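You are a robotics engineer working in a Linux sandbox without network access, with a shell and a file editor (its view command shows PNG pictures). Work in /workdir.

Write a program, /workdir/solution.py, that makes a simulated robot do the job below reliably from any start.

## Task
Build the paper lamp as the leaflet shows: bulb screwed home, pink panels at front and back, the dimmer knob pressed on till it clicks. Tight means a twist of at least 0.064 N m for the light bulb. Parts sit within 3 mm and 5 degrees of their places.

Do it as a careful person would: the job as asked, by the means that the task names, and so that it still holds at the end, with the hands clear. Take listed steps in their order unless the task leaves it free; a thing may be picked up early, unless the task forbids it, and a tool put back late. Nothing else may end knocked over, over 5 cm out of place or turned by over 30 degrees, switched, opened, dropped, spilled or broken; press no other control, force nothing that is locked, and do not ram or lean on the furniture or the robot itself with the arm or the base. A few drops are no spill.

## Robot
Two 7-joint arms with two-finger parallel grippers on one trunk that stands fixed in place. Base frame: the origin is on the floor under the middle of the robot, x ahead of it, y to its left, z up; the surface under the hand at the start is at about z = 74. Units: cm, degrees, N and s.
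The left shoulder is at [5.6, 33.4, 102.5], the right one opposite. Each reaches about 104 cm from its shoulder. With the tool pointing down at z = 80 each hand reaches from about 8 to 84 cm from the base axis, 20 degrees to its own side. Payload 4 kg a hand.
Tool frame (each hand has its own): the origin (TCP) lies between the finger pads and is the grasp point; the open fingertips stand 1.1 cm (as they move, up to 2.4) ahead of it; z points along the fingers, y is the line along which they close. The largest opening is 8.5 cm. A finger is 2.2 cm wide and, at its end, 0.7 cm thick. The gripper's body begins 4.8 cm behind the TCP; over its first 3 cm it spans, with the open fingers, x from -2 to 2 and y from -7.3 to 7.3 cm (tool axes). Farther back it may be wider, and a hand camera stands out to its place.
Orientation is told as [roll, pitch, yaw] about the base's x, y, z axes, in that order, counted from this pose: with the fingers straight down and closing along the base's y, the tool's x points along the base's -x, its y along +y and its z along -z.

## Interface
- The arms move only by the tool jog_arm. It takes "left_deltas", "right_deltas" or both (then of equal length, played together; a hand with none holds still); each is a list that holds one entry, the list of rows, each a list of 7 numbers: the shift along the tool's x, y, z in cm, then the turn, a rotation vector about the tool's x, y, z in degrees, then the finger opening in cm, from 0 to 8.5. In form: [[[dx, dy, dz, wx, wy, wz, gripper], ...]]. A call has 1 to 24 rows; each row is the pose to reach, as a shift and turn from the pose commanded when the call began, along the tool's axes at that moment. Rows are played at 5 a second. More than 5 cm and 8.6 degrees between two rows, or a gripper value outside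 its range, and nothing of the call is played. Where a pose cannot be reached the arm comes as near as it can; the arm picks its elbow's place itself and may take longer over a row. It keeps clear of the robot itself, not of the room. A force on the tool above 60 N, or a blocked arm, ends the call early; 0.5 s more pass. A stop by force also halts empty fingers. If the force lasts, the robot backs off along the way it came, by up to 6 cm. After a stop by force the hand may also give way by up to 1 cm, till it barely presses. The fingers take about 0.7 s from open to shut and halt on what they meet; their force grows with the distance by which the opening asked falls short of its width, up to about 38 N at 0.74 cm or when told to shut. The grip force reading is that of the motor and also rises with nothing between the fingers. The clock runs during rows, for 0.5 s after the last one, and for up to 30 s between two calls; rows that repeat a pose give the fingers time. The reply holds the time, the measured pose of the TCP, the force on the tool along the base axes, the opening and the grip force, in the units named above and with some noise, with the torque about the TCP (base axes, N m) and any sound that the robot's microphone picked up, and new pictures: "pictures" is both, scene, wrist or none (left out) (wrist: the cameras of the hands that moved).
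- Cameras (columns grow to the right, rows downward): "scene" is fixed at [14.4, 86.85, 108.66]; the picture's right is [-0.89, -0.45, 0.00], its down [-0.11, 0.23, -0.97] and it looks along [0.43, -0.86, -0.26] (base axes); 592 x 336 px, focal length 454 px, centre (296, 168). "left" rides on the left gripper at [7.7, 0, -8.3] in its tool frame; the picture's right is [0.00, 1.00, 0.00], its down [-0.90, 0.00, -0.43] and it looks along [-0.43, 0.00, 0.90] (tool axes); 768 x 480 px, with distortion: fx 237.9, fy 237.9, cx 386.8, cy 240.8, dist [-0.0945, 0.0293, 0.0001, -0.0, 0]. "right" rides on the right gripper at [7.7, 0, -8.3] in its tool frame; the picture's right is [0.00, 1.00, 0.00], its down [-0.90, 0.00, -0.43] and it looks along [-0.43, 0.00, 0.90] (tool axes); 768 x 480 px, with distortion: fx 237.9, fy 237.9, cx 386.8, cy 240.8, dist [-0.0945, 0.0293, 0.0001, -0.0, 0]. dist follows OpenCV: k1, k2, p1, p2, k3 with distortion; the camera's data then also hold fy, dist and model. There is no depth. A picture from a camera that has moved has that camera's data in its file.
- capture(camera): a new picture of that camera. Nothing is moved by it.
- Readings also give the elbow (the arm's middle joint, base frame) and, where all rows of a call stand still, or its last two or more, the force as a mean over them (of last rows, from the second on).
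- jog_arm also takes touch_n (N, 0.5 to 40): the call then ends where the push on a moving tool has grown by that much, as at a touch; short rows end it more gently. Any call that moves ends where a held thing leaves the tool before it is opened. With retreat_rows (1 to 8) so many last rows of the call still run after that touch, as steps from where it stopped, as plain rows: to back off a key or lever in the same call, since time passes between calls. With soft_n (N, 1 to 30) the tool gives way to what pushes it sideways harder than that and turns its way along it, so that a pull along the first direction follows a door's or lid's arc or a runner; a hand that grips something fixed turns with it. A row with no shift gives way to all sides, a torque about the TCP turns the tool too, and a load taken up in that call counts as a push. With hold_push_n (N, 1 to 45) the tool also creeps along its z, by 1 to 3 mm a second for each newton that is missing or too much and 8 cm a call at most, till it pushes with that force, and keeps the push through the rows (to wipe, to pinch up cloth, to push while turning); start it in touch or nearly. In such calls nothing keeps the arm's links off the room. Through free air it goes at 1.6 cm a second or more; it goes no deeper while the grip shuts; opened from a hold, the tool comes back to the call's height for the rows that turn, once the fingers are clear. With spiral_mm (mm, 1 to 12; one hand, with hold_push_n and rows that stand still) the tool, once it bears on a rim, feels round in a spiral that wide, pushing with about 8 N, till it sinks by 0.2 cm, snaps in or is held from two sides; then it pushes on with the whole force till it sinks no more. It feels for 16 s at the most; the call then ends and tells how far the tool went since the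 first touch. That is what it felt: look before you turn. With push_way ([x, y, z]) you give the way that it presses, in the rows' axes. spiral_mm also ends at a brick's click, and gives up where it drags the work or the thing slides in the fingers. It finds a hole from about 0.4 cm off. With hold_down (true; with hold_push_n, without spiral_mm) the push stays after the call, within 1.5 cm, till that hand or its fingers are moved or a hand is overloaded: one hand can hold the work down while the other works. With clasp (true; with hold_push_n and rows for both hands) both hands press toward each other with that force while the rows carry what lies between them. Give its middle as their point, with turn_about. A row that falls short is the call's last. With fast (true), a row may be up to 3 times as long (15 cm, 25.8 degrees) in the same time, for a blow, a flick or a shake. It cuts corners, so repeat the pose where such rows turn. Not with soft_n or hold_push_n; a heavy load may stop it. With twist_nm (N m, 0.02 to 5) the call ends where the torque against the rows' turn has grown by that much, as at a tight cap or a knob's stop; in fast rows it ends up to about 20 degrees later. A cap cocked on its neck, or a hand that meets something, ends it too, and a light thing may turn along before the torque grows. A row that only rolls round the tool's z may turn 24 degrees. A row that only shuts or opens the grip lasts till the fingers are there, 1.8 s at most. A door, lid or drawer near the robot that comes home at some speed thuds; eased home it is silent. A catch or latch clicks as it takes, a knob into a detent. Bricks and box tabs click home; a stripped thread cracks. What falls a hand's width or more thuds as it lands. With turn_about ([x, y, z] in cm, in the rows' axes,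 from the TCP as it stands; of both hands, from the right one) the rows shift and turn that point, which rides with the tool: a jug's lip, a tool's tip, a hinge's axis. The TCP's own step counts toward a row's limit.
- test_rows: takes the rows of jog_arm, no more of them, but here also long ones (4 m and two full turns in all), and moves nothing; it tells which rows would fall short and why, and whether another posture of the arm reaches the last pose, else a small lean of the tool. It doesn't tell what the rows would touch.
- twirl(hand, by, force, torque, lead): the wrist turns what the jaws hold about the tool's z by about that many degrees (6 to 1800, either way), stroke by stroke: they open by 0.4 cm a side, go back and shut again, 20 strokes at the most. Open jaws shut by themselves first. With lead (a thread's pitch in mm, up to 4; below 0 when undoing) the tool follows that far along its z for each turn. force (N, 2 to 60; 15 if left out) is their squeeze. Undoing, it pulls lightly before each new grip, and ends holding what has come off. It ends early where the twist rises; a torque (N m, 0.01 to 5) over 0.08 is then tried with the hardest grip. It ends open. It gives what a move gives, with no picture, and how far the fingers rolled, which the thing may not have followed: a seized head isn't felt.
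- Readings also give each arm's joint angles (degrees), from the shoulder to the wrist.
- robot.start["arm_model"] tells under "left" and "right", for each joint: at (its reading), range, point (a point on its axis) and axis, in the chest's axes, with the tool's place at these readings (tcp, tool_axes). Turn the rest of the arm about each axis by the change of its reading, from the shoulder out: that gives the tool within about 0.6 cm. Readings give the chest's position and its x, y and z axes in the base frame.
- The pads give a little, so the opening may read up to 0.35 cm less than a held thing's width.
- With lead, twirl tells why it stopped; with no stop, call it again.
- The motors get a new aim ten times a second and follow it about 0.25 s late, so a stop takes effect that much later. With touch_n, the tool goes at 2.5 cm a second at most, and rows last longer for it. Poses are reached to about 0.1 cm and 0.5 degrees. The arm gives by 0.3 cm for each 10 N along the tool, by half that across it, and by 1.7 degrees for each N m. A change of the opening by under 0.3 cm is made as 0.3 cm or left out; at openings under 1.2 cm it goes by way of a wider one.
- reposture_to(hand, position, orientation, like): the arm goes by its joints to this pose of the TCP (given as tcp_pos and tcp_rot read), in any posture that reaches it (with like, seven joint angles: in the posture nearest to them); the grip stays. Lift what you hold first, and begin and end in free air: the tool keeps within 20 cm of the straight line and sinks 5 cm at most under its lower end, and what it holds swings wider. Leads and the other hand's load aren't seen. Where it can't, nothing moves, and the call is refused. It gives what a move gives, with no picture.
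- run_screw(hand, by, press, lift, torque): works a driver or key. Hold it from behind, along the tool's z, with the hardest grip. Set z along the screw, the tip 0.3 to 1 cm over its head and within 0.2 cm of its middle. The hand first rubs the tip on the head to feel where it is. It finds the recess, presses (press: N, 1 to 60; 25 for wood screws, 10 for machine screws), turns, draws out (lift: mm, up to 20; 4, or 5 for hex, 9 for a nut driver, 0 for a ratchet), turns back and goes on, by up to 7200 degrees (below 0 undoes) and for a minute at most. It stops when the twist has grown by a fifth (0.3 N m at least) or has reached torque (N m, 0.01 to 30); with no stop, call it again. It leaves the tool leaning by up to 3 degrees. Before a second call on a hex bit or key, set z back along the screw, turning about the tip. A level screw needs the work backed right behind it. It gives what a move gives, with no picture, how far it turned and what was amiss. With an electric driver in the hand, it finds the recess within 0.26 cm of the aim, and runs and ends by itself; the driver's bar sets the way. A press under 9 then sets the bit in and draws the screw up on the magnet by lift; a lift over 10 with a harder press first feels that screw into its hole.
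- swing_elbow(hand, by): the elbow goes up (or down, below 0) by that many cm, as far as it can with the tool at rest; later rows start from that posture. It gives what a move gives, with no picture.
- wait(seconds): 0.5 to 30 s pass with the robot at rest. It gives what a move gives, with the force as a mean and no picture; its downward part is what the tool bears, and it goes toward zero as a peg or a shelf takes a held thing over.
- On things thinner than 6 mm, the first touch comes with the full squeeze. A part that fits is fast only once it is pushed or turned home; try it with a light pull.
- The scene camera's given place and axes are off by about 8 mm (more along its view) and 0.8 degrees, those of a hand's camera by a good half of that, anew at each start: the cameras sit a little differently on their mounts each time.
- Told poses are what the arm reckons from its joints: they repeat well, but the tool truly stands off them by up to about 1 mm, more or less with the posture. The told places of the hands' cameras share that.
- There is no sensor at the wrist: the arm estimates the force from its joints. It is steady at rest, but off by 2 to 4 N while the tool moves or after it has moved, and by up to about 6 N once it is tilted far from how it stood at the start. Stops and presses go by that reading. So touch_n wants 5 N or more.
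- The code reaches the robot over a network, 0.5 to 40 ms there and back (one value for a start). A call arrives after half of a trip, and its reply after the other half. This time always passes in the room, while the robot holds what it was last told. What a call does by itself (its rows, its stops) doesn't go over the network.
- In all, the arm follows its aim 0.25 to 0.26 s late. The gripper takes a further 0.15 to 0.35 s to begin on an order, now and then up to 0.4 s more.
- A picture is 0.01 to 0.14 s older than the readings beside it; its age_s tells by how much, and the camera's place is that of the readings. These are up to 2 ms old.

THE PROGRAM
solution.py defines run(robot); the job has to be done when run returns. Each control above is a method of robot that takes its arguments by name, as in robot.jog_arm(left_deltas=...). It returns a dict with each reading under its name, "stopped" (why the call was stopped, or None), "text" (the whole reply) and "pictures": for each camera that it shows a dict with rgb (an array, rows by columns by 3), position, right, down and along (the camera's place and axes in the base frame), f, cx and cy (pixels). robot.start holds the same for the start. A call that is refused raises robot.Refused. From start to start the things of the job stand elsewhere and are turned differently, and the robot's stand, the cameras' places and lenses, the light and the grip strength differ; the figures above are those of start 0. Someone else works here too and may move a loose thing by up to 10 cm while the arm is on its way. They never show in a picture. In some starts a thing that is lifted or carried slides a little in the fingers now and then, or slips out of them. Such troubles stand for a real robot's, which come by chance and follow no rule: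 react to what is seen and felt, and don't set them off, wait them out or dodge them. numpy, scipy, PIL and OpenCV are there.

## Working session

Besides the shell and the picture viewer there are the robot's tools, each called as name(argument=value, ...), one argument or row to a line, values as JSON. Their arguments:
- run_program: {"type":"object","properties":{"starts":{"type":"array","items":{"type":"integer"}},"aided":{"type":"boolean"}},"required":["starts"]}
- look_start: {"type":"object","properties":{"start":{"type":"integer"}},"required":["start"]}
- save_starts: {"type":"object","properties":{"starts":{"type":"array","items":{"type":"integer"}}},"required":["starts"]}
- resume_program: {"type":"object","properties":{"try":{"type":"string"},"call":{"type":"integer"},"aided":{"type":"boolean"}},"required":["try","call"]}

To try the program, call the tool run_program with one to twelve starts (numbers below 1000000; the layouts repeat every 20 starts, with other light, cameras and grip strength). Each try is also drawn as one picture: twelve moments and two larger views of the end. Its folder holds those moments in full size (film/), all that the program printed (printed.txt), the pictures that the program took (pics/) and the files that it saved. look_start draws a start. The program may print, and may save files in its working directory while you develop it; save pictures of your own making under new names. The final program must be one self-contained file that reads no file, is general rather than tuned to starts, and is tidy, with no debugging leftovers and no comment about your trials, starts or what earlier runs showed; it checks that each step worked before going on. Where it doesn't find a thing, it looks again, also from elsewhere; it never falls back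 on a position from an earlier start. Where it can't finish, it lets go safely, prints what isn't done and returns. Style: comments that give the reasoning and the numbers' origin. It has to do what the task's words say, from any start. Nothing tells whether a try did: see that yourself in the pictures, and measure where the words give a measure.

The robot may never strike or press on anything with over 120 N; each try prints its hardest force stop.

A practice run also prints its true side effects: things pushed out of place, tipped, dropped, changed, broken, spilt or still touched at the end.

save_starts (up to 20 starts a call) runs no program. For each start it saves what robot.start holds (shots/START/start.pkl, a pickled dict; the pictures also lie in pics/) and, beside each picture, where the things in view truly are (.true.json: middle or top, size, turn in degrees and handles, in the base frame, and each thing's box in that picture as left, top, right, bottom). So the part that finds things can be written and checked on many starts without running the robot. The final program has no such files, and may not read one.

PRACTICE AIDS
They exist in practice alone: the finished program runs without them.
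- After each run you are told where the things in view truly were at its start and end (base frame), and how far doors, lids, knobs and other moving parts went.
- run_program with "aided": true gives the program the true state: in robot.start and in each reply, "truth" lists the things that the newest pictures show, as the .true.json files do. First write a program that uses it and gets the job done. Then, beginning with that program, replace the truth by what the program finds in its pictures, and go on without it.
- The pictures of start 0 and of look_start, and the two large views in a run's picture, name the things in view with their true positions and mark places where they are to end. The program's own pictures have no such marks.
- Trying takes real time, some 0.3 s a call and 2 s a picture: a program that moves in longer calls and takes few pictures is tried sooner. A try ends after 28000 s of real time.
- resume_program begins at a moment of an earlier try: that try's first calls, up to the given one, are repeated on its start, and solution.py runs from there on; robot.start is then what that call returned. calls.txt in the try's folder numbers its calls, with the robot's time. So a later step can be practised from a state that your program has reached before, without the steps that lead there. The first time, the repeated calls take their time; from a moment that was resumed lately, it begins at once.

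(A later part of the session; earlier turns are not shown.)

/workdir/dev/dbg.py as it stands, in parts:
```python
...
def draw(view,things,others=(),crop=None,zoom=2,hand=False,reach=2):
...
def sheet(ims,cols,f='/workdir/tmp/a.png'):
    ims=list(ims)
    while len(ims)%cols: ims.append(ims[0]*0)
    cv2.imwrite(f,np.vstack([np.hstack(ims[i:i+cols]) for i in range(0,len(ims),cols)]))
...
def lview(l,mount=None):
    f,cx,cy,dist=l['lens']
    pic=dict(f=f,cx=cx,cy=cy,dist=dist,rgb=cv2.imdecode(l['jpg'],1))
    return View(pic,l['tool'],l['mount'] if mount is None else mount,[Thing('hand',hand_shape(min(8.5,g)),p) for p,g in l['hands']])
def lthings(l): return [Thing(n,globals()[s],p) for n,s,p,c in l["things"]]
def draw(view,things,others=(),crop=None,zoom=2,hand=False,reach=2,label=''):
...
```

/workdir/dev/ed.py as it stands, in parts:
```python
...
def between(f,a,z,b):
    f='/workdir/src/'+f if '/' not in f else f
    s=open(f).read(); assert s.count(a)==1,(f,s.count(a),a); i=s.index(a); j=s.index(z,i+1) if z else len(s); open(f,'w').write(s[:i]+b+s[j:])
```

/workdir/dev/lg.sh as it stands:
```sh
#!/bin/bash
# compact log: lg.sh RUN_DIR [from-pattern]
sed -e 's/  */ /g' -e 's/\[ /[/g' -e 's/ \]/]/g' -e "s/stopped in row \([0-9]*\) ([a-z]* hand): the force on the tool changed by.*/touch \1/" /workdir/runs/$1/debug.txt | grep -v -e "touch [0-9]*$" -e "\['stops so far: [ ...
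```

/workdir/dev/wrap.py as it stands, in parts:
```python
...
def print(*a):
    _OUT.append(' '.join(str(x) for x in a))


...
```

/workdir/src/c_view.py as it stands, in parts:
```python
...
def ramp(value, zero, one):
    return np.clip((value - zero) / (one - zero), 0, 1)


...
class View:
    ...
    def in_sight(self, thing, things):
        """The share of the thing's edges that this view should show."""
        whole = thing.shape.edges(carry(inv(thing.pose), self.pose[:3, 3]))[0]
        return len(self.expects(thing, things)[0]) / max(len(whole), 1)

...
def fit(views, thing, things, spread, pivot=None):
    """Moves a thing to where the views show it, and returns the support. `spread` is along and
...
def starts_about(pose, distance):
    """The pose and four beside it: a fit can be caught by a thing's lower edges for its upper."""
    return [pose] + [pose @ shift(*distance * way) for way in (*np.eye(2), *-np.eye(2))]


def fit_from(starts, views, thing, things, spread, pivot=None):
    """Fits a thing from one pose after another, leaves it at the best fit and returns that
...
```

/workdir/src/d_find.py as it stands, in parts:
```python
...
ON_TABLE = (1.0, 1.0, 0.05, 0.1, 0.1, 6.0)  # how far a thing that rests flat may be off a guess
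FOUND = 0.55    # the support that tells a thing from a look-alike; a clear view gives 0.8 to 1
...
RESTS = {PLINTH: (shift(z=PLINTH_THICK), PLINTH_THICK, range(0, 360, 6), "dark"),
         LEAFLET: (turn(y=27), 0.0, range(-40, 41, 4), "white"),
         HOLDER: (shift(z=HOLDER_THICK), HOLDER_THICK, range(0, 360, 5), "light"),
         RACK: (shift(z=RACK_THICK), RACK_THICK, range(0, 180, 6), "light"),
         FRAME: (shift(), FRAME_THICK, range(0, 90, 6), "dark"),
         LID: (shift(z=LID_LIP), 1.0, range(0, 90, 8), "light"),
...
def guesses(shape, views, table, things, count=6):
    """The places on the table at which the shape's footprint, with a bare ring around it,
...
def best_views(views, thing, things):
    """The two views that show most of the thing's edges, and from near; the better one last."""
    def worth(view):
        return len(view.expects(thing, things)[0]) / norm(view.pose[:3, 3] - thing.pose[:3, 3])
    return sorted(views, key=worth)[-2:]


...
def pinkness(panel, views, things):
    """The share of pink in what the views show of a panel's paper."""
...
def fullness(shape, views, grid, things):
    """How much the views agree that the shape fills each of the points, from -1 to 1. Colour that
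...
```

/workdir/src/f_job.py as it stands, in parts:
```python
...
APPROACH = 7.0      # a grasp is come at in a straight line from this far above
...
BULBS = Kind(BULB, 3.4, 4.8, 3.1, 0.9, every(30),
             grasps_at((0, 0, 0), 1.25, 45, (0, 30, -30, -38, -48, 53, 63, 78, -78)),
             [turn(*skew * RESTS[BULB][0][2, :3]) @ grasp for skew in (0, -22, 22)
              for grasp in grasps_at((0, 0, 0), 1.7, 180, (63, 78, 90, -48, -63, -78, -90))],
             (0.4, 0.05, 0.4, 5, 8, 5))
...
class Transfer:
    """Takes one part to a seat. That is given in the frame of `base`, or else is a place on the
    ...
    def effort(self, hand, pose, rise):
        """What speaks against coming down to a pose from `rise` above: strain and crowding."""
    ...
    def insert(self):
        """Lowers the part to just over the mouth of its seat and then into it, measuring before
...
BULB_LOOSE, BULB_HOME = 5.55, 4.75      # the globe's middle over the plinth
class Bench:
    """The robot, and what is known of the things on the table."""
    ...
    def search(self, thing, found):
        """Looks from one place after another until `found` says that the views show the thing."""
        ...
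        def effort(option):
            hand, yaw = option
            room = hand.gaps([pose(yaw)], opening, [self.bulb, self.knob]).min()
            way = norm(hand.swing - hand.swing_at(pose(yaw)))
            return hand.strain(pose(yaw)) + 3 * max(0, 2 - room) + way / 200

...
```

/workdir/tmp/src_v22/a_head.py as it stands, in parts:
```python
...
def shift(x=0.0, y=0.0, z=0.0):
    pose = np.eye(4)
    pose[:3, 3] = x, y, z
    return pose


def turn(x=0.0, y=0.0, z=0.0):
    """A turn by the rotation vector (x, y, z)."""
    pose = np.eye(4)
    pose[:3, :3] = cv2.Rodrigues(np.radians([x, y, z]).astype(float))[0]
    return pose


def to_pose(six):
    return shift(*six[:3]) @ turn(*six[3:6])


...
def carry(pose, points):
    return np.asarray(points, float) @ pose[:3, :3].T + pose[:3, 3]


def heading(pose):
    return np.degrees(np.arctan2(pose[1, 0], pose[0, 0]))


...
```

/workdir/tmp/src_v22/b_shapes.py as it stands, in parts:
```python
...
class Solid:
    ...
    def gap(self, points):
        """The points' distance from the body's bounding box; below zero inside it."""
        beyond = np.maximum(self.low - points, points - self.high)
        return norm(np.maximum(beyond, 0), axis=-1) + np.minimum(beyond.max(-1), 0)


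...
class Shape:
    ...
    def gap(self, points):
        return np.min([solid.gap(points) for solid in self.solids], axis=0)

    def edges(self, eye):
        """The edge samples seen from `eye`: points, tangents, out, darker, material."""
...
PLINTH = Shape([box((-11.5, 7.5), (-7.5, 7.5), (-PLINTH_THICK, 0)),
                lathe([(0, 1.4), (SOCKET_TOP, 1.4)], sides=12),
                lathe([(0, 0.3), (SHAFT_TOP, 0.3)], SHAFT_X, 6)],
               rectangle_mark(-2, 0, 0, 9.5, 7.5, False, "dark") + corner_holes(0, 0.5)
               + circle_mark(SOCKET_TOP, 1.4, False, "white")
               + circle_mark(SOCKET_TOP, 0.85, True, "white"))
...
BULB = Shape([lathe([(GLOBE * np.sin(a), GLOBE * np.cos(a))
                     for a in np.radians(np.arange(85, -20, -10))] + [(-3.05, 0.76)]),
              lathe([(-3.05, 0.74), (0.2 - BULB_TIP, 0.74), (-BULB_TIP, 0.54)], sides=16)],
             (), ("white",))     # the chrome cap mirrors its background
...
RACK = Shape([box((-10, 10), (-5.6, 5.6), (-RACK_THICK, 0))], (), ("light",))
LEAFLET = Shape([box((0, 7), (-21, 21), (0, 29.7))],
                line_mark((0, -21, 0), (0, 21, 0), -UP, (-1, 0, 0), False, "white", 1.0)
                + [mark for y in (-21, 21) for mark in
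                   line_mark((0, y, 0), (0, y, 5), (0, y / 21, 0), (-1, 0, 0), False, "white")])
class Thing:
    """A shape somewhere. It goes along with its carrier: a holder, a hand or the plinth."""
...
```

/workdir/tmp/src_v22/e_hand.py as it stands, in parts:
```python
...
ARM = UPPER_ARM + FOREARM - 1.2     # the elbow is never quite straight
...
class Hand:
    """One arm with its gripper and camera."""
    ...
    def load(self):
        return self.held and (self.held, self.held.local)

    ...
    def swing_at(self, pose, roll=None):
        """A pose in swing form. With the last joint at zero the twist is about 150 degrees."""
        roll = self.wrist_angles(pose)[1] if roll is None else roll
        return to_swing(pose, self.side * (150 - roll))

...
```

View /workdir/tmp/a.png

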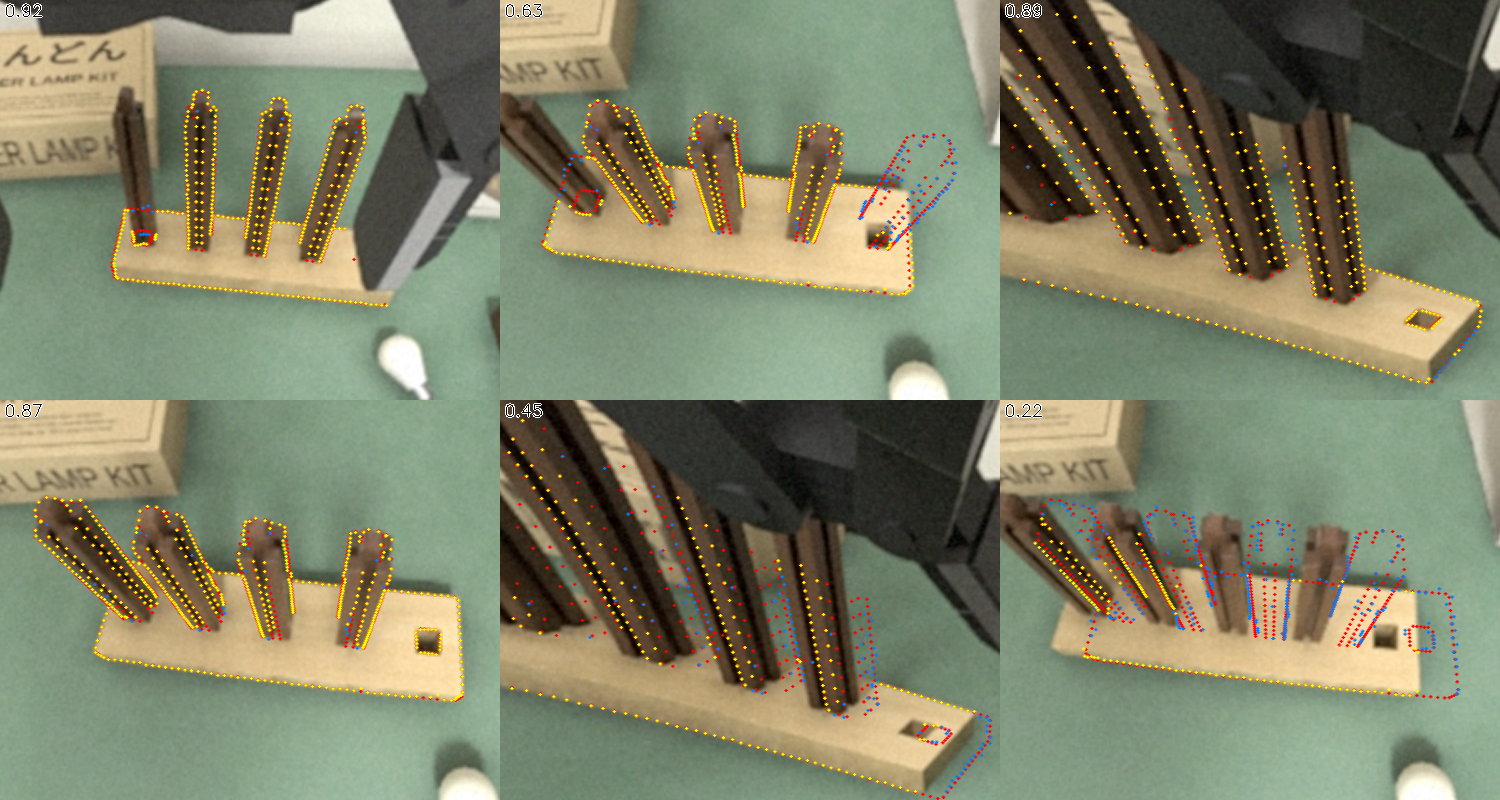

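```bash
cd /workdir && python - <<'E'
import sys;sys.path.insert(0,'/workdir/dev')
from ed import *
between('d_find.py','def locate(thing, views','def fullness(','''def agreement(thing, views, things, spread):
    """The mean support for a thing's pose in all the views that show it."""
    pose, supports = thing.pose, []
    for view in views:
        supports.append(fit([view], thing, things, spread, shift(*pose[:3, 3])))
        thing.pose = pose
    return np.average(supports, weights=[view.in_sight(thing, things) for view in views])


def locate(thing, views, table, things, spread=ON_TABLE):
    """Searches the table for a thing, and tells whether a view shows it clearly; if not, it stays
    where it was. Between several such fits all the views decide, since in one of them a finger
    can hide just what tells a thing's two ends apart."""
    others = [t for t in things if thing not in (t, t.carrier)]
    # What stands on the plinth hides some of its footprint and edges.
    clear = 0.6 if thing.shape is PLINTH and len(others) < len(things) - 1 else 1.0
    # White patches of the leaflet can pass for three quarters of a bulb.
    least = 0.78 if thing.shape is BULB else FOUND
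    panels = [t for t in things if t.carrier is thing and thing.shape is RACK]
    rest, best = RESTS[thing.shape][0], (0.0, thing.carrier, thing.local)
    thing.carrier = None
    for place, score in guesses(thing.shape, views, table, others):
        thing.pose = place @ rest
        starts = [start @ rest for start in starts_about(place, spread[0])]
        # One view at a time, since the two arms can disagree by a pixel or two.
        for view in best_views(views, thing, things):
            support = fit_from(starts, [view], thing, things, spread, pivot=place)
            merit = (support * min(score / clear / 1.2, 1)
                     * ramp(view.in_sight(thing, things) / clear, 0.2, 0.55))
            if panels:      # the kit's box has the rack's colour, but nothing pink in it
                merit *= ramp(max(pinkness(panel, views, things) for panel in panels), 0, 0.3)
            if merit >= least:
                merit += 2 * agreement(thing, views, things, spread)
                best = max(best, (merit, None, thing.pose), key=lambda entry: entry[0])
    merit, thing.carrier, thing.local = best
    return merit > 0


''')
E
(python dev/ev.py src '037*' > tmp/ev_a.txt 2>&1 ; python dev/ev.py src '036*' >> tmp/ev_a.txt 2>&1 &) ; cat dev/p2.py; cat dev/drop2.py; sed -n '/^BULB = /,$p' src/b_shapes.py;  sed -e 's/  */ /g' tmp/ev_a.txt
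```

```text
# offline planning of posts..lid on all layouts: p2.py [srcdir] [layouts]
import sys,glob,re,pickle,time
d=sys.argv[1]
exec(compile(''.join(open(f).read() for f in sorted(glob.glob(d+'/[a-z]_*.py'))),'lib','exec'))
class R:
    Refused=Exception
    def __init__(s,st): s.start=st
lay={}
for f in sorted(glob.glob('/workdir/runs/*/debug.txt')):
    t=open(f).read();fo={m[0]:to_pose(np.array(m[1].split(),float)) for m in re.findall(r'^found ([a-z ]+) \[([^\]]*)\]',t,re.M)[::-1]}
    if len(fo)==7: lay[int(re.search(r'start(\d+)',f).group(1))%20]=fo
Hand.pose=property(lambda s:s.home)
Hand.swing=property(lambda s:s.swing_at(s.home))
Hand.has_room=lambda s,path,push=True:(PATH.append(path),max(map(s.stretch,path))<=ARM)[1]
st=pickle.load(open('/workdir/shots/0/start.pkl','rb'))
for k in [int(a) for a in sys.argv[2:]] or range(20):
    if k not in lay: print(k,'none');continue
    fo=lay[k];b=Bench(R(st))
    for t in (b.plinth,b.holder,b.rack,b.frame,b.lid): t.pose=fo[t.name]
    b.plinth.pose=levelled(b.plinth.pose);b.plinth.local[2,3]=76.55;b.table=73.95
    b.bulb.carrier,b.bulb.local=b.plinth,shift(z=BULB_HOME);b.knob.carrier,b.knob.local=b.plinth,shift(SHAFT_X)
    b.things=[b.plinth,b.holder,b.rack,b.frame,b.lid,b.bulb,b.knob]+b.posts+b.panels
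    posts = sorted(b.posts, key=lambda post: norm((post.pose - b.plinth.pose)[:2, 3]))
    steps=[(p,shift(a*POST_PITCH,c*POST_PITCH)) for p,(a,c) in zip(posts,CORNERS)]
    order=np.random.default_rng(k).permutation(4)
    steps+=list(zip([b.panels[i] for i in order],[shift(0,5.2),shift(0,-5.2),shift(5.2)@turn(z=90),shift(-5.2)@turn(z=90)]))+[(b.frame,shift(z=14)),(b.lid,shift(z=15.2))]
    out=[];t0=time.time()
    for p,seat in steps:
        PATH=[];t=Transfer(b,p,seat,b.plinth)
        if t.plan():
            path=PATH[-1];i=[j for j in range(len(path)-1) if path[j] is path[j+1]][0]
            on=path[i+2:-2]
            out.append('%s%2.0f/%3.0f/%3.0f%s'%(t.hand.name[0],180-lean(path[-1]),max(q[2,3] for q in on),norm(np.diff([q[:3,3] for q in on],axis=0),axis=1).sum(),'!' if max(map(t.hand.strain,on))==np.inf else ' '))
            if max(map(t.hand.strain,on))==np.inf:
                for q in on: print('    ',q[:3,3].round(1),t.hand.wrist_angles(q).round(),round(t.hand.stretch(q),1),round(norm(carry(q,(0,0,-WRIST))-t.hand.shoulder-UPPER_ARM*UP)-FOREARM,1))
        else: out.append('NONE        ')
        p.carrier,p.local=b.plinth,seat
    print('%2d'%k,' '.join(out),'%.0fs'%(time.time()-t0),flush=True)


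# ---- experiment: let chosen parts fall on their way, or believe them elsewhere, once each
_come, _pick, _survey = Transfer.come_over_seat, Transfer.pick, Bench.survey
_PLAN = {}


def _new_survey(self):
    _survey(self)
    rng = np.random.default_rng(int(self.robot.start['pictures']['left']['rgb'].astype(float).sum()) % 100000)
    _PLAN['rng'] = rng
    for p in rng.permutation(self.posts)[:2]:
        _PLAN[id(p)] = 'carry'
    _PLAN[id(rng.choice(self.panels))] = 'lift'
    a, b, c = rng.permutation([self.knob, self.lid, self.frame, self.bulb])[:3]
    _PLAN[id(a)] = 'carry' if a is not self.bulb else 'lift'
    if not b.carrier:
        _PLAN[id(b)] = 'belief'


def _new_come(self):
    how = _PLAN.pop(id(self.part), None)
    if how in ('carry', 'lift'):
        hand, rng = self.hand, _PLAN['rng']
        path = hand.route(hand.swing, self.over_seat(self.hover), load=hand.load)[:4] if how == 'carry' else [raised(hand.pose, 1.5 * k) for k in (1, 2, 3)]
        rows = hand.rows(path)
        for r in rows[hand.name + '_deltas'][0][int(rng.integers(0, 2)):]:
            r[6] = self.kind.width + 0.6
        hand.asked = self.kind.width + 0.6
        self.bench.do('jog_arm', **rows)
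        print('DROP', how, self.part.name)
        hand.follow([hand.pose])
    _come(self)


def _new_pick(self):
    if _PLAN.get(id(self.part)) == 'belief':
        del _PLAN[id(self.part)]
        self.part.pose = shift(-4, 4 * np.sign(self.part.pose[1, 3])) @ self.part.pose
        print('BELIEF', self.part.name)
    _pick(self)


Bench.survey, Transfer.come_over_seat, Transfer.pick = _new_survey, _new_come, _new_pick
BULB = Shape([lathe([(GLOBE * np.sin(a), GLOBE * np.cos(a))
                     for a in np.radians(np.arange(85, -20, -10))] + [(-3.05, 0.76)]),
              lathe([(-3.05, 0.74), (0.2 - BULB_TIP, 0.74), (-BULB_TIP, 0.54)], sides=16)],
             (), ("white",))     # the chrome cap mirrors its background
KNOB = Shape([lathe([(0, 1.28), (1.55, 1.28), (KNOB_HIGH, 1.15)])], (), ("brass",))
HOLDER = Shape([box((-13, 13), (-3.5, 3.5), (-HOLDER_THICK, 0))],
               rectangle_mark(BULB_SLOT, 0, 0, 0.85, 0.85, True, "light"), ("light",))
RACK = Shape([box((-10, 10), (-5.6, 5.6), (-RACK_THICK, 0))], (), ("light",))
LEAFLET = Shape([box((0, 7), (-21, 21), (0, 29.7))],
                line_mark((0, -21, 0), (0, 21, 0), -UP, (-1, 0, 0), False, "white", 1.0)
                + [mark for y in (-21, 21) for mark in
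                   line_mark((0, y, 0), (0, y, 5), (0, y / 21, 0), (-1, 0, 0), False, "white")])


class Thing:
    """A shape somewhere. It goes along with its carrier: a holder, a hand or the plinth."""

    def __init__(self, name, shape, local=None, carrier=None):
        self.name, self.shape, self.local, self.carrier = name, shape, local, carrier
        self.stands_true = False    # whether its edges may count as its carrier's own

    @property
    def pose(self):
        return self.carrier.pose @ self.local if self.carrier else self.local

    @pose.setter
    def pose(self, pose):
        self.local = inv(self.carrier.pose) @ pose if self.carrier else pose

    def pass_to(self, carrier):
        pose = self.pose
        self.carrier = carrier
        self.pose = pose


def fingertip(opening):
    """How far the fingertips stand ahead of the TCP: they swing on links 5.7 cm long, from
    the task's 1.1 cm when open to 2.4 cm."""
    return np.sqrt(5.7 ** 2 - (opening / 2 - 0.55) ** 2) - 3.27


def hand_shape(opening):
    """The gripper, slightly generous, as it hides things from the cameras."""
    tip, pad = fingertip(opening), opening / 2
    body = [box((-2.1, 2.1), (-3.8, 3.8), (-8.5, -5.2)),
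            lathe([(-7.9, 3.9), (-WRIST, 4.7)], sides=10)]
    # A finger and its two links, each as its half width and its section in y and z.
    links = ((1.15, [(pad - 0.02, tip + 0.1), (pad + 0.85, tip + 0.1), (pad + 1.6, tip - 1.9),
                     (pad + 1.6, tip - 4), (pad - 0.02, tip - 4)]),
             (2.1, [(pad, tip - 4.3), (pad + 0.7, tip - 3.7), (pad + 1.6, tip - 4.3),
                    (2.2, -8.6), (0.4, -8.6)]),
             (1.4, [(pad + 0.7, tip - 3.0), (pad + 3.1, tip - 4.4), (pad + 3.3, tip - 5.6),
                    (pad / 3 + 6.0, -9.5), (3, -10), (pad + 0.7, tip - 5)]))
    return Shape(body + [Solid([(x, side * y, z) for y, z in section for x in (-half, half)], 9.0)
                         for side in (-1, 1) for half, section in links])


def hand_balls(opening):
    """The hand as balls (x, y, z, radius) for keeping clear: the fingers' pads and links, the
    body and wrist, the camera on the +x side and a cable plug opposite."""
    tip, inner = fingertip(opening), opening / 2
    finger = [(0.7, inner + 0.4, tip - back, 0.4) for back in (0.4, 1.1, 1.8, 2.6, 3.4)]
    finger += [(0.8, inner + out, tip - back, 0.55)
               for out, back in ((0.95, 2.4), (1.05, 3.4), (1.8, 4.4), (2.55, 5.1))]
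    finger += [(1.4, inner + 0.8, tip - 4.5, 0.6), (1.4, inner / 2 + 1.1, tip / 2 - 6.1, 0.7),
               (0.6, inner * 0.7 + 3.6, tip / 2 - 6.9, 0.9), (0.6, inner / 3 + 4.8, -8.7, 0.9)]
    body = [(0, -1.7, -6.9, 2.1), (0, 1.7, -6.9, 2.1), (0, 0, -11, 4.2), (-4.3, 0, -9.7, 1.8),
            (7.3, 0, -9.6, 2.3), (4.5, 0, -11.5, 2.2), (5.6, -1.5, -15.5, 3), (5.6, 1.5, -15.5, 3)]
    body += [(0, 0, -back, 5) for back in np.linspace(15, WRIST, 5)]
    return np.array(body + [(a * x, b * y, z, r) for x, y, z, r in finger
                            for a in (-1, 1) for b in (-1, 1)])


037_start5005 plinth 1 0.97 [52.3 -9.7 77.2 0.1 -0.4 0. ] 1.7s | pl 0.1/0.98 ho 0.1/0.81 ra 0.0/0.97[0. 0.83] fr 0.1/0.99 li 0.0/1.00 bulb stands kn 0.1/1.00 22s
037_start5015 plinth 1 0.97 [47.4 0.2 77. 0.5 -0.1 0.1] 1.6s | pl 0.1/0.99 ho 0.1/0.92 ra 0.1/0.99[0. 0.43] fr 0.1/0.98 li 0.1/1.00 bu 0.1/0.98 kn 0.1/1.00 24s
037_start5027 plinth 1 0.93 [52.8 0.4 77. 0.2 -0.2 0.1] 1.7s | pl 0.0/0.99 ho 0.1/0.87 ra 0.1/0.97[0. 0.] fr 0.1/0.86 li 0.0/1.00 bu 0.0/1.00 kn 0.0/1.00 25s
037_start5033 plinth 1 0.98 [52.7 -5.5 76.6 -0. 0.4 -0.1] 1.6s | pl 0.1/0.98 ho 0.1/0.68 ra 0.0/0.98[0. 0.65] fr 0.2/0.99 li 0.1/1.00 bu 0.1/0.95 kn 0.2/1.00 24s
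037_start5035 plinth 1 0.95 [47.4 0.7 76.7 0.4 -0.6 0.6] 1.6s | pl 0.0/0.98 ho 0.1/0.87 ra 0.1/1.00[0. 0.24] fr 0.1/1.00 li 0.0/1.00 bu 0.1/0.98 kn 0.0/0.89 24s
037_start5046 plinth 1 0.96 [ 48.2 -14.7 76.2 -0. 0.2 0.1] 1.5s | pl 0.0/0.98 ho 0.0/0.87 ra 0.1/0.99[0. 0.72] fr 0.1/0.98 li 0.1/1.00 bu 0.1/1.00 kn 0.2/0.85 24s
037_start5071 plinth 1 0.96 [ 58. -10.8 76.4 -0.7 -0.6 -0.1] 1.7s | pl 0.0/0.98 ho 0.0/0.99 ra 0.1/0.98[0. 0.82] fr 0.1/1.00 li 0.0/1.00 bu 0.1/1.00 kn 0.5/0.39 25s
037_start5110 plinth 1 0.98 [52.7 -0.7 76.1 -0.4 0.5 -0.2] 1.6s | pl 0.0/0.99 ho 0.0/0.99 ra 0.1/1.00[0. 0.72] fr 0.1/0.91 li 0.3/1.00 bu 0.1/1.00 kn 0.0/1.00 23s
037_start5123 plinth 1 0.99 [ 52.7 -10.4 76.9 -0.3 -0.4 0.1] 1.6s | pl 0.1/0.98 ho 0.1/0.72 ra 0.1/1.00[0. 0.34] fr 0.2/0.98 li 0.1/1.00 bulb stands kn 0.2/0.97 22s
037_start5124 plinth 1 0.97 [51.6 -5.2 77.1 -0.2 -0. 0.3] 1.7s | pl 0.1/0.99 ho 0.1/0.97 ra 0.0/0.99[0. 0.66] fr 0.4/1.00 li 0.1/1.00 bu 0.0/1.00 kn 0.1/0.95 26s
037_start5144 plinth 1 0.97 [53.6 -5. 77. -0.6 -0.1 0.4] 1.5s | pl 0.1/1.00 ho 0.0/1.00 ra 0.1/1.00[0. 0.59] fr 0.4/0.98 li 0.2/1.00 bu 0.1/1.00 kn 0.1/1.00 27s
037_start5156 plinth 1 0.98 [52.2 -0.2 76.8 -0. 0.2 0.7] 1.8s | pl 0.1/0.96 ho 0.1/0.96 ra 0.1/0.99[0. 0.73] fr 0.0/1.00 li 0.1/1.00 bu 0.1/1.00 kn 0.3/1.00 25s
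```

```bash
cd /workdir && for f in $(grep -l "slipped out" runs/*/debug.txt); do if ! grep -q DROP $f; then echo $f; grep -e "  AT " -e "slipped out" -e "stock " -e "^Stopped" -e "^The lamp" $f | sed -e 's/  */ /g' | cut -c1-150; fi; done | tail -120
```

```text
runs/013_start0/debug.txt
Setback: the pink panel slipped out of the fingers.
runs/015_start27/debug.txt
 AT [45.57, 19.84, 94.19] 0.0 [39.81, -35.91, 104.11] 2.8
Setback: the top frame slipped out of the fingers.
The lamp is built.
runs/018_start104/debug.txt
 stock bulb 0.27 [ 32.99 -20.22 75.31] lean 78 views 4 [((32.9, -20.1, 75.4), 101.0, 78)]
 AT [46.01, 37.97, 104.06] 8.48 [34.6, -21.72, 80.03] 3.12
Setback: the bulb slipped out of the fingers.
 stock bulb 0.98 [ 32.09 -18.5 75.3 ] lean 78 views 4 [((32.0, -18.5, 75.4), 102.0, 78)]
The lamp is built.
runs/021_start150/debug.txt
 AT [46.18, 38.01, 104.06] 8.48 [57.81, -33.58, 98.76] 0.0
Setback: the pink panel slipped out of the fingers.
 stock pink panel 0.81 [ 57.77 -33.59 81.53] lean 0 views 6 [((57.8, -33.6, 81.5), -10.0, 0)]
The lamp is built.
runs/021_start154/debug.txt
 AT [57.58, 12.5, 82.92] 3.05 [55.77, -46.55, 98.1] 8.53
Setback: the bulb slipped out of the fingers.
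 stock bulb 0.43 [65.06 9.04 75.35] lean 78 views 6 [((65.0, 9.1, 75.4), 130.0, 78)]
 stock bulb 0.23 [36.42 -2.56 75.33] lean 78 views 6 [((36.3, -2.7, 75.4), 86.0, 78)]
 stock knob 1.00 [ 40.05 -18.52 74.76] lean 0 views 5 [((40.0, -18.6, 74.8), -83.0, 0)]
The lamp is built.
runs/026_start204/debug.txt
 AT [57.39, 11.08, 82.76] 3.04 [59.97, -28.13, 104.13] 8.5
Setback: the bulb slipped out of the fingers.
 stock bulb 0.39 [58.85 23.27 75.36] lean 78 views 6 [((58.8, 23.3, 75.4), 102.0, 78)]
The lamp is built.
runs/026_start207/debug.txt
 stock bulb 0.56 [55.51 44.12 75.43] lean 78 views 6 [((55.6, 44.2, 75.4), -98.0, 78)]
 AT [60.66, 17.43, 95.2] 0.99 [46.01, -37.95, 104.01] 0.0
Setback: the post slipped out of the fingers.
 stock post 0.85 [57.43 26.17 77.21] lean 90 views 6 [((57.5, 26.2, 77.2), 157.0, 90)]
 AT [60.59, 22.63, 94.82] 0.0 [57.87, -16.49, 96.36] 8.51
Setback: the post slipped out of the fingers.
 stock post 0.87 [60.57 22.73 83.21] lean 0 views 6 [((60.7, 22.7, 83.2), -90.0, 0)]
The lamp is built.
runs/026_start211/debug.txt
 stock bulb 0.40 [ 48.67 -41.05 75.4 ] lean 78 views 5 [((48.7, -41.0, 75.4), 146.0, 78)]
 stock post 0.91 [70.4 15.92 83.16] lean 0 views 6 [((70.4, 15.9, 83.2), -80.0, 0)]
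 AT [45.94, 37.94, 104.02] 8.51 [64.93, -22.79, 92.89] 0.0
Setback: the pink panel slipped out of the fingers.
 stock pink panel 0.83 [ 64.99 -22.76 81.56] lean 2 views 6 [((65.0, -22.8, 81.6), 6.0, 1)]
The lamp is built.
runs/027_start226/debug.txt
 AT [45.98, 38.0, 104.01] 8.48 [38.56, -2.07, 80.16] 0.0
Setback: the top frame slipped out of the fingers.
 stock top frame 0.89 [37.38 2.98 74.54] lean 0 views 6 [((37.4, 3.0, 74.6), -168.0, 0)]
The lamp is built.
runs/027_start229/debug.txt
 AT [46.47, 33.29, 80.47] 3.03 [59.99, -28.06, 103.96] 8.53
Setback: the bulb slipped out of the fingers.
 stock bulb 1.00 [43.49 35.06 75.4 ] lean 78 views 5 [((43.5, 35.1, 75.4), 98.0, 78)]
The lamp is built.
runs/027_start234/debug.txt
 AT [49.04, 18.28, 80.85] 0.0 [46.01, -37.96, 104.04] 2.81
Setback: the top frame slipped out of the fingers.
 stock top frame 0.04 [44.22 17.39 74.57] lean 0 views 5 [((44.2, 17.3, 74.6), 101.0, 0)]
The lamp is built.
runs/036_start222/debug.txt
 stock bulb 0.84 [51.59 7.29 75.44] lean 78 views 6 [((51.6, 7.3, 75.4), -43.0, 78)]
 stock bulb 0.92 [54.14 41.93 75.45] lean 80 views 6 [((54.1, 42.0, 75.4), 138.0, 78)]
 AT [46.27, 12.91, 84.66] 8.52 [33.87, -19.2, 79.17] 0.0
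Setback: the knob slipped out of the fingers.
 stock knob 0.95 [ 33.78 -19.17 74.89] lean 0 views 4 [((33.9, -19.2, 74.8), -95.0, 0)]
The lamp is built.
runs/036_start5002/debug.txt
 AT [46.47, 12.78, 83.61] 8.51 [38.79, -5.07, 82.75] 0.0
Setback: the knob slipped out of the fingers.
 stock knob 0.80 [38.68 -4.92 77.47] lean 9 views 6 [((38.7, -5.0, 77.6), 174.0, 0)]
The lamp is built.
runs/036_start5048/debug.txt
 AT [46.21, 18.71, 79.53] 2.83 [59.94, -28.02, 104.07] 8.51
Setback: the bulb slipped out of the fingers.
 stock bulb 0.40 [45.91 16.09 75.35] lean 78 views 5 [((46.0, 16.1, 75.4), -134.0, 78)]
The lamp is built.
runs/037_start5015/debug.txt
 stock bulb 1.00 [48.85 38.2 75.47] lean 78 views 5 [((48.7, 38.2, 75.4), -176.0, 78)]
 AT [43.23, 18.97, 95.62] 0.0 [45.96, -38.0, 104.03] 2.8
Setback: the top frame slipped out of the fingers.
 stock top frame 0.94 [40.06 18.99 74.57] lean 0 views 5 [((40.1, 19.1, 74.6), 14.0, 0)]
 AT [45.31, 20.28, 79.12] 0.0 [45.9, -38.03, 103.98] 8.52
Setback: the top frame slipped out of the fingers.
 stock top frame 0.90 [40. 19.13 74.62] lean 0 views 5 [((40.1, 19.1, 74.6), 14.0, 0)]
The lamp is built.
runs/037_start5033/debug.txt
 AT [59.92, 27.99, 103.95] 8.53 [52.88, 6.32, 82.36] 3.0
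Setback: the bulb slipped out of the fingers.
 stock bulb 0.98 [53.81 15.8 75.34] lean 78 views 6 [((53.8, 15.6, 75.4), 114.0, 78)]
Stopped: neither hand has a clear way with the bulb. Not done: bulb, knob, posts, white panels, pink panels, top frame, lid.
runs/037_start5035/debug.txt
 stock bulb 1.00 [48.76 38.06 75.32] lean 78 views 5 [((48.8, 38.1, 75.4), -175.0, 78)]
 stock knob 0.92 [ 30.23 -16.82 74.71] lean 0 views 4 [((30.2, -16.8, 74.8), 172.0, 0)]
 stock post 0.58 [62.83 40.15 83.16] lean 0 views 6 [((62.8, 40.3, 83.2), -97.0, 0)]
 AT [50.24, 17.5, 101.01] 0.0 [46.02, -38.06, 103.83] 8.52
Setback: the post slipped out of the fingers.
 stock post 0.77 [53.4 14.27 74.81] lean 90 views 6 [((53.4, 14.3, 75.0), 115.0, 90)]
 stock post 0.81 [ 55.03 -44.99 74.98] lean 90 views 6 [((55.1, -45.0, 75.0), -111.0, 90)]
The lamp is built.
```

```bash
cd /workdir && cat > dev/mc.py <<'E'
# rolled bulbs: which have no grasp? mc.py [srcdir] [n] [layouts]
import sys,glob,re,pickle,time,json
d=sys.argv[1]
exec(compile(''.join(open(f).read() for f in sorted(glob.glob(d+'/[a-z]_*.py'))),'lib','exec'))
cv2.setNumThreads(1)
class R:
    Refused=Exception
    def __init__(s,st): s.start=st
lay={}
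for f in sorted(glob.glob('/workdir/runs/*/debug.txt')):
    t=open(f).read();fo={m[0]:to_pose(np.array(m[1].split(),float)) for m in re.findall(r'^found ([a-z ]+) \[([^\]]*)\]',t,re.M)[::-1]}
    if len(fo)==7 and '5035' not in f and abs(heading(fo['plinth']))<5: lay[int(re.search(r'start(\d+)',f).group(1))%20]=fo
Hand.pose=property(lambda s:s.home)
Hand.swing=property(lambda s:s.swing_at(s.home))
Hand.has_room=lambda s,path,push=True:max(map(s.stretch,path))<=ARM
st=pickle.load(open('/workdir/shots/0/start.pkl','rb'))
def truth(k):
    tr={}
    for n in os.listdir('/workdir/shots'):
        if int(n)%20==k:
            for c in ('scene','left','right'):
                for x in json.load(open(f'/workdir/shots/{n}/pics/000_{c}.true.json'))['things']: tr[x['name']]=x
    return tr
import os
def bench(k):
    fo=lay[k];b=Bench(R(st));tr=truth(k)
    for t in (b.plinth,b.holder,b.rack,b.frame,b.lid,b.knob,b.bulb): t.pose=fo[t.name]
    b.plinth.pose=shift(tr['lamp plinth']['centre'][0]+2,tr['lamp plinth']['centre'][1],76.55);b.table=73.95
    x=tr['lamp leaflet'];lf=Thing('leaflet',LEAFLET,shift(*x['centre'][:2],74)@turn(z=x['yaw']+90)@shift(-7)@turn(y=27))
    b.things=[b.plinth,b.holder,b.rack,b.frame,b.lid,b.bulb,b.knob,lf]+b.posts+b.panels
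    return b
def nearest(b,part):
    pts=carry(part.pose,np.vstack([s.points for s in part.shape.solids])[::3])
    return min((t.shape.gap(carry(inv(t.pose),pts)).min(),t.name) for t in b.things if t is not part)
def rolled(b,k,rng):
    p0=lay[k]['bulb'][:2,3]
    while True:
        base=shift(*(p0+rng.normal(0,4,2)),b.table)@turn(z=rng.uniform(0,360))
        b.bulb.pose=base@RESTS[BULB][0]
        if nearest(b,b.bulb)[0]<0.1: continue
        way=rng.choice([-1,1]);by=0
        while abs(by)<120:
            g=nearest(b,b.bulb)[0]
            if g<0.05: return
            by+=way*max(0.3,g*5)
            b.bulb.pose=base@shift(-8)@turn(z=by)@shift(8)@RESTS[BULB][0]
if __name__=='__main__':
    from collections import Counter
    C=Counter();bad=[]
    for k in [int(a) for a in sys.argv[3:]] or range(20):
        b=bench(k);rng=np.random.default_rng(k)
        for i in range(int(sys.argv[2])):
            rolled(b,k,rng);t=Transfer(b,b.bulb,shift(z=BULB_LOOSE),b.plinth)
            ok=any(t.effort(h,b.bulb.pose@g,APPROACH)<np.inf for g,_ in BULBS.grasps for h in b.hands)
            C[nearest(b,b.bulb)[1],ok]+=1
            if not ok: bad.append((k,b.bulb.pose))
    print(sorted(C.items()));pickle.dump(bad,open('/workdir/tmp/bad.pkl','wb'))
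E
time python dev/mc.py src 10
```

```text
Traceback (most recent call last):
  File "/workdir/dev/mc.py", line 51, in <module>
    b=bench(k);rng=np.random.default_rng(k)
  File "/workdir/dev/mc.py", line 29, in bench
    x=tr['lamp leaflet'];lf=Thing('leaflet',LEAFLET,shift(*x['centre'][:2],74)@turn(z=x['yaw']+90)@shift(-7)@turn(y=27))
      ~~^^^^^^^^^^^^^^^^
KeyError: 'lamp leaflet'

real	0m0.616s
user	0m0.490s
sys	0m0.036s
```

```bash
cd /workdir && sed -i "s/x=tr\['lamp leaflet'\]/x=tr.get('lamp leaflet',dict(centre=(82,-10),yaw=-90))/" dev/mc.py && time python dev/mc.py src 10; W=170 dev/lg.sh 036_start222 | grep -B26 -A3 "plinth is not"
```

```text
[(('leaflet', False), 13), (('leaflet', True), 4), (('lid', True), 3), (('plinth', False), 38), (('plinth', True), 16), (('post holder', False), 51), (('post holder', True), 23), (('top frame', False), 18), (('top frame', True), 34)]
 look 10 left call 46 t 58.5 [40. 36. 104. 0.2 -0.3 0.1] q [-65 20 -79 100 21 76 162] [78. 157.] elbow 142
 look 11 right call 50 t 63.4 [40. -36. 104. -0.1 -0.3 -0.6] q [-62 16 -71 101 16 74 167] [77. 157.] elbow 143
 look 12 left call 54 t 66.3 [60. 28. 103.9 0.1 -9.8 0.2] q [-26 37 -60 74 37 78 148] [75. 152.] elbow 136
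 look 13 right call 58 t 69.2 [60. -27.9 103.9 0. -9.8 0.2] q [-24 36 -56 74 34 76 150] [75. 152.] elbow 137
found post holder [59.66 17.38 76.16 0.06 0.02 -90.52]
found panel rack [58.71 -28.32 76.67 0.01 -0.01 88.77]
pink [0. 0. 0.48 0.88]
found top frame [35.73 15.44 73.99 0.08 -0.02 14.93]
found lid [42.74 30.05 74.68 0.03 -0.01 4.15]
 look 14 left call 62 t 77.0 [40. 36. 103.9 -0.1 -0.1 -0.1] q [-65 20 -79 100 21 76 162] [77. 158.] elbow 142
 look 15 right call 66 t 79.9 [40. -36. 104. 0.2 0. 0.2] q [-61 16 -70 100 16 75 168] [78. 158.] elbow 143
found bulb [50.25 7.47 75.81 -112.85 0.86 139.36]
found knob [33.85 -19.08 74.04 0. -0. -0.43]
== bulb
 plan right [49.62 7.48 76.89 -0.46 -30. -180.87] [48.69 -5.54 83.03 24.13 41.49 -210.18] grasp [0.8 -0.5 0.8 -149. 39.9 66.3]
 look 16 right call 73 t 90.8 [49.7 7.4 83.8 -0.7 -30.2 -181.] q [75 45 31 96 7 26 -61] [57. -110.] elbow 132
 near 0.59 [-0.01 -0.02 0.13 -0.95 0.54 -0.23]
 look 17 right call 77 t 94.8 [49.4 7.5 80.4 -1.2 -30.1 -181.9] q [75 49 32 97 6 23 -63] [56. -115.] elbow 130
 near 0.88 [0.01 -0.01 -0. 0.56 -0.32 0.14]
 look 18 right call 90 t 114.4 [48.7 -5.6 86.5 23.7 41.1 -210.] q [14 62 0 58 -31 98 -38] [92. -54.] elbow 123
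 look 19 left call 92 t 115.5 [42.9 10. 94.4 -61.3 11. 179.8] q [-31 45 -38 110 -45 54 34] [51. 30.] elbow 133
 lamp 0.49 0.99 [47.98 -5.12 76.64 -0.24 0.08 0.07]
 look 20 right call 98 t 123.5 [48.7 -5.6 86.5 23.7 41.1 -210.] q [14 62 0 58 -31 98 -38] [92. -54.] elbow 123
 look 21 left call 100 t 124.6 [42. -2.3 102.6 12.2 -33. 60.] q [47 27 -27 90 49 75 31] [86. 23.] elbow 140
 ! in view_lamp support 0.24
 ! in gauge support 0.24
Setback: the plinth is not where it was.
 set down [50.13 7.45 75.85 -21.25 -75.79 24.07]
 look 22 left call 116 t 147.8 [42.3 13. 109. -0.1 -5. 134.7] q [17 12 -17 86 6 79 11] [84. -9.] elbow 144
 look 23 left call 121 t 152.1 [42.5 24.1 98.4 -39.9 -0.3 180.3] q [-19 19 -2 110 -40 69 38] [55. 10.] elbow 142
real	0m24.435s
user	0m22.375s
sys	0m0.047s
```

```bash
cd /workdir && cat >> dev/dbg.py <<'E'
def cls(v):
    L=v.looks;im=np.zeros(v.rgb.shape)
    for k,c in dict(table=(0,90,0),dark=(30,60,140),light=(120,200,230),white=(255,255,255),brass=(0,255,255),pink=(255,0,255)).items(): im+=L[k][...,None]*c
    return np.clip(im,0,255).astype(np.uint8)[::-1,::-1]
E
cat > tmp/v7.py <<'E'
exec(open('dev/dbg.py').read())
L=load('036_start222');ims=[]
for i in (16,20):
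    v=lview(L[i]);T=lthings(L[i]);ims+=[draw(v,[t for t in T if t.name in('plinth','bulb')],T,zoom=1,label=i),cls(v)]
sheet(ims,2)
E
python tmp/v7.py; grep -h "  lamp" runs/036_start222/debug.txt | cut -c1-17 | tr '\n' ' '; sed -e 's/  */ /g' tmp/ev_a.txt | tail -12 | sed -e 's/plinth.*|//'
```

```text
  lamp 0.49 0.99    lamp 0.60 0.72    lamp 0.59 0.86    lamp 0.84 0.76    lamp 0.83 0.97    lamp 0.85 0.99    lamp 0.97 0.98    lamp 0.63 0.98    lamp 0.87 0.90    lamp 0.89 0.91    lamp 0.82 0.90    lamp 0.82 0.93    lamp 0.63 0.57    lamp 0.52 0.55    lamp 0.45 0.49    lamp 0.83 0.60    lamp 0.81 0.56    lamp 0.73 0.58    lamp 0.68 0.62    lamp 0.59 0.66    lamp 0.65 0.60    lamp 0.71 0.64    lamp 0.72 0.67    lamp 0.74 0.68    lamp 0.68 0.78    lamp 0.75 0.79    lamp 0.71 0.76    lamp 0.74 0.82    lamp 0.60 0.80    lamp 0.65 0.80    lamp 0.62 0.80    lamp 0.62 0.77    lamp 0.67 0.73    lamp 0.62 0.74    lamp 0.67 0.74    lamp 0.63 0.70    lamp 0.60 0.83    lamp 0.52 0.80    lamp 0.52 0.79    lamp 0.55 0.75    lamp 0.59 0.61    lamp 0.58 0.58    lamp 0.44 0.49    lamp 0.71 0.60    lamp 0.75 0.59    lamp 0.74 0.61  037_start5033  pl 0.1/0.98 ho 0.1/0.68 ra 0.0/0.98[0. 0.65] fr 0.2/0.99 li 0.1/1.00 bu 0.1/0.95 kn 0.2/1.00 24s
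037_start5035  pl 0.0/0.98 ho 0.1/0.87 ra 0.1/1.00[0. 0.24] fr 0.1/1.00 li 0.0/1.00 bu 0.1/0.98 kn 0.0/0.89 24s
037_start5046  pl 0.0/0.98 ho 0.0/0.87 ra 0.1/0.99[0. 0.72] fr 0.1/0.98 li 0.1/1.00 bu 0.1/1.00 kn 0.2/0.85 24s
037_start5071  pl 0.0/0.98 ho 0.0/0.99 ra 0.1/0.98[0. 0.82] fr 0.1/1.00 li 0.0/1.00 bu 0.1/1.00 kn 0.5/0.39 25s
037_start5110  pl 0.0/0.99 ho 0.0/0.99 ra 0.1/1.00[0. 0.72] fr 0.1/0.91 li 0.3/1.00 bu 0.1/1.00 kn 0.0/1.00 23s
037_start5123  pl 0.1/0.98 ho 0.1/0.72 ra 0.1/1.00[0. 0.34] fr 0.2/0.98 li 0.1/1.00 bulb stands kn 0.2/0.97 22s
037_start5124  pl 0.1/0.99 ho 0.1/0.97 ra 0.0/0.99[0. 0.66] fr 0.4/1.00 li 0.1/1.00 bu 0.0/1.00 kn 0.1/0.95 26s
037_start5144  pl 0.1/1.00 ho 0.0/1.00 ra 0.1/1.00[0. 0.59] fr 0.4/0.98 li 0.2/1.00 bu 0.1/1.00 kn 0.1/1.00 27s
037_start5156  pl 0.1/0.96 ho 0.1/0.96 ra 0.1/0.99[0. 0.73] fr 0.0/1.00 li 0.1/1.00 bu 0.1/1.00 kn 0.3/1.00 25s
036_start222  pl 0.1/0.99 ho 0.2/0.98 ra 0.1/1.00[0. 0.44] fr 0.1/1.00 li 0.1/1.00 bu 0.1/1.00 kn 0.0/0.91 23s
036_start5002  pl 0.1/0.99 ho 0.1/0.98 ra 0.1/1.00[0. 0.59] fr 0.1/0.98 li 0.1/0.99 bu 0.1/0.97 kn 0.3/0.92 26s
036_start5029  pl 0.0/0.99 ho 0.1/1.00 ra 0.1/1.00[0. 0.75] fr 0.2/0.98 li 0.1/1.00 bu 0.0/1.00 kn 0.1/0.93 26s
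```

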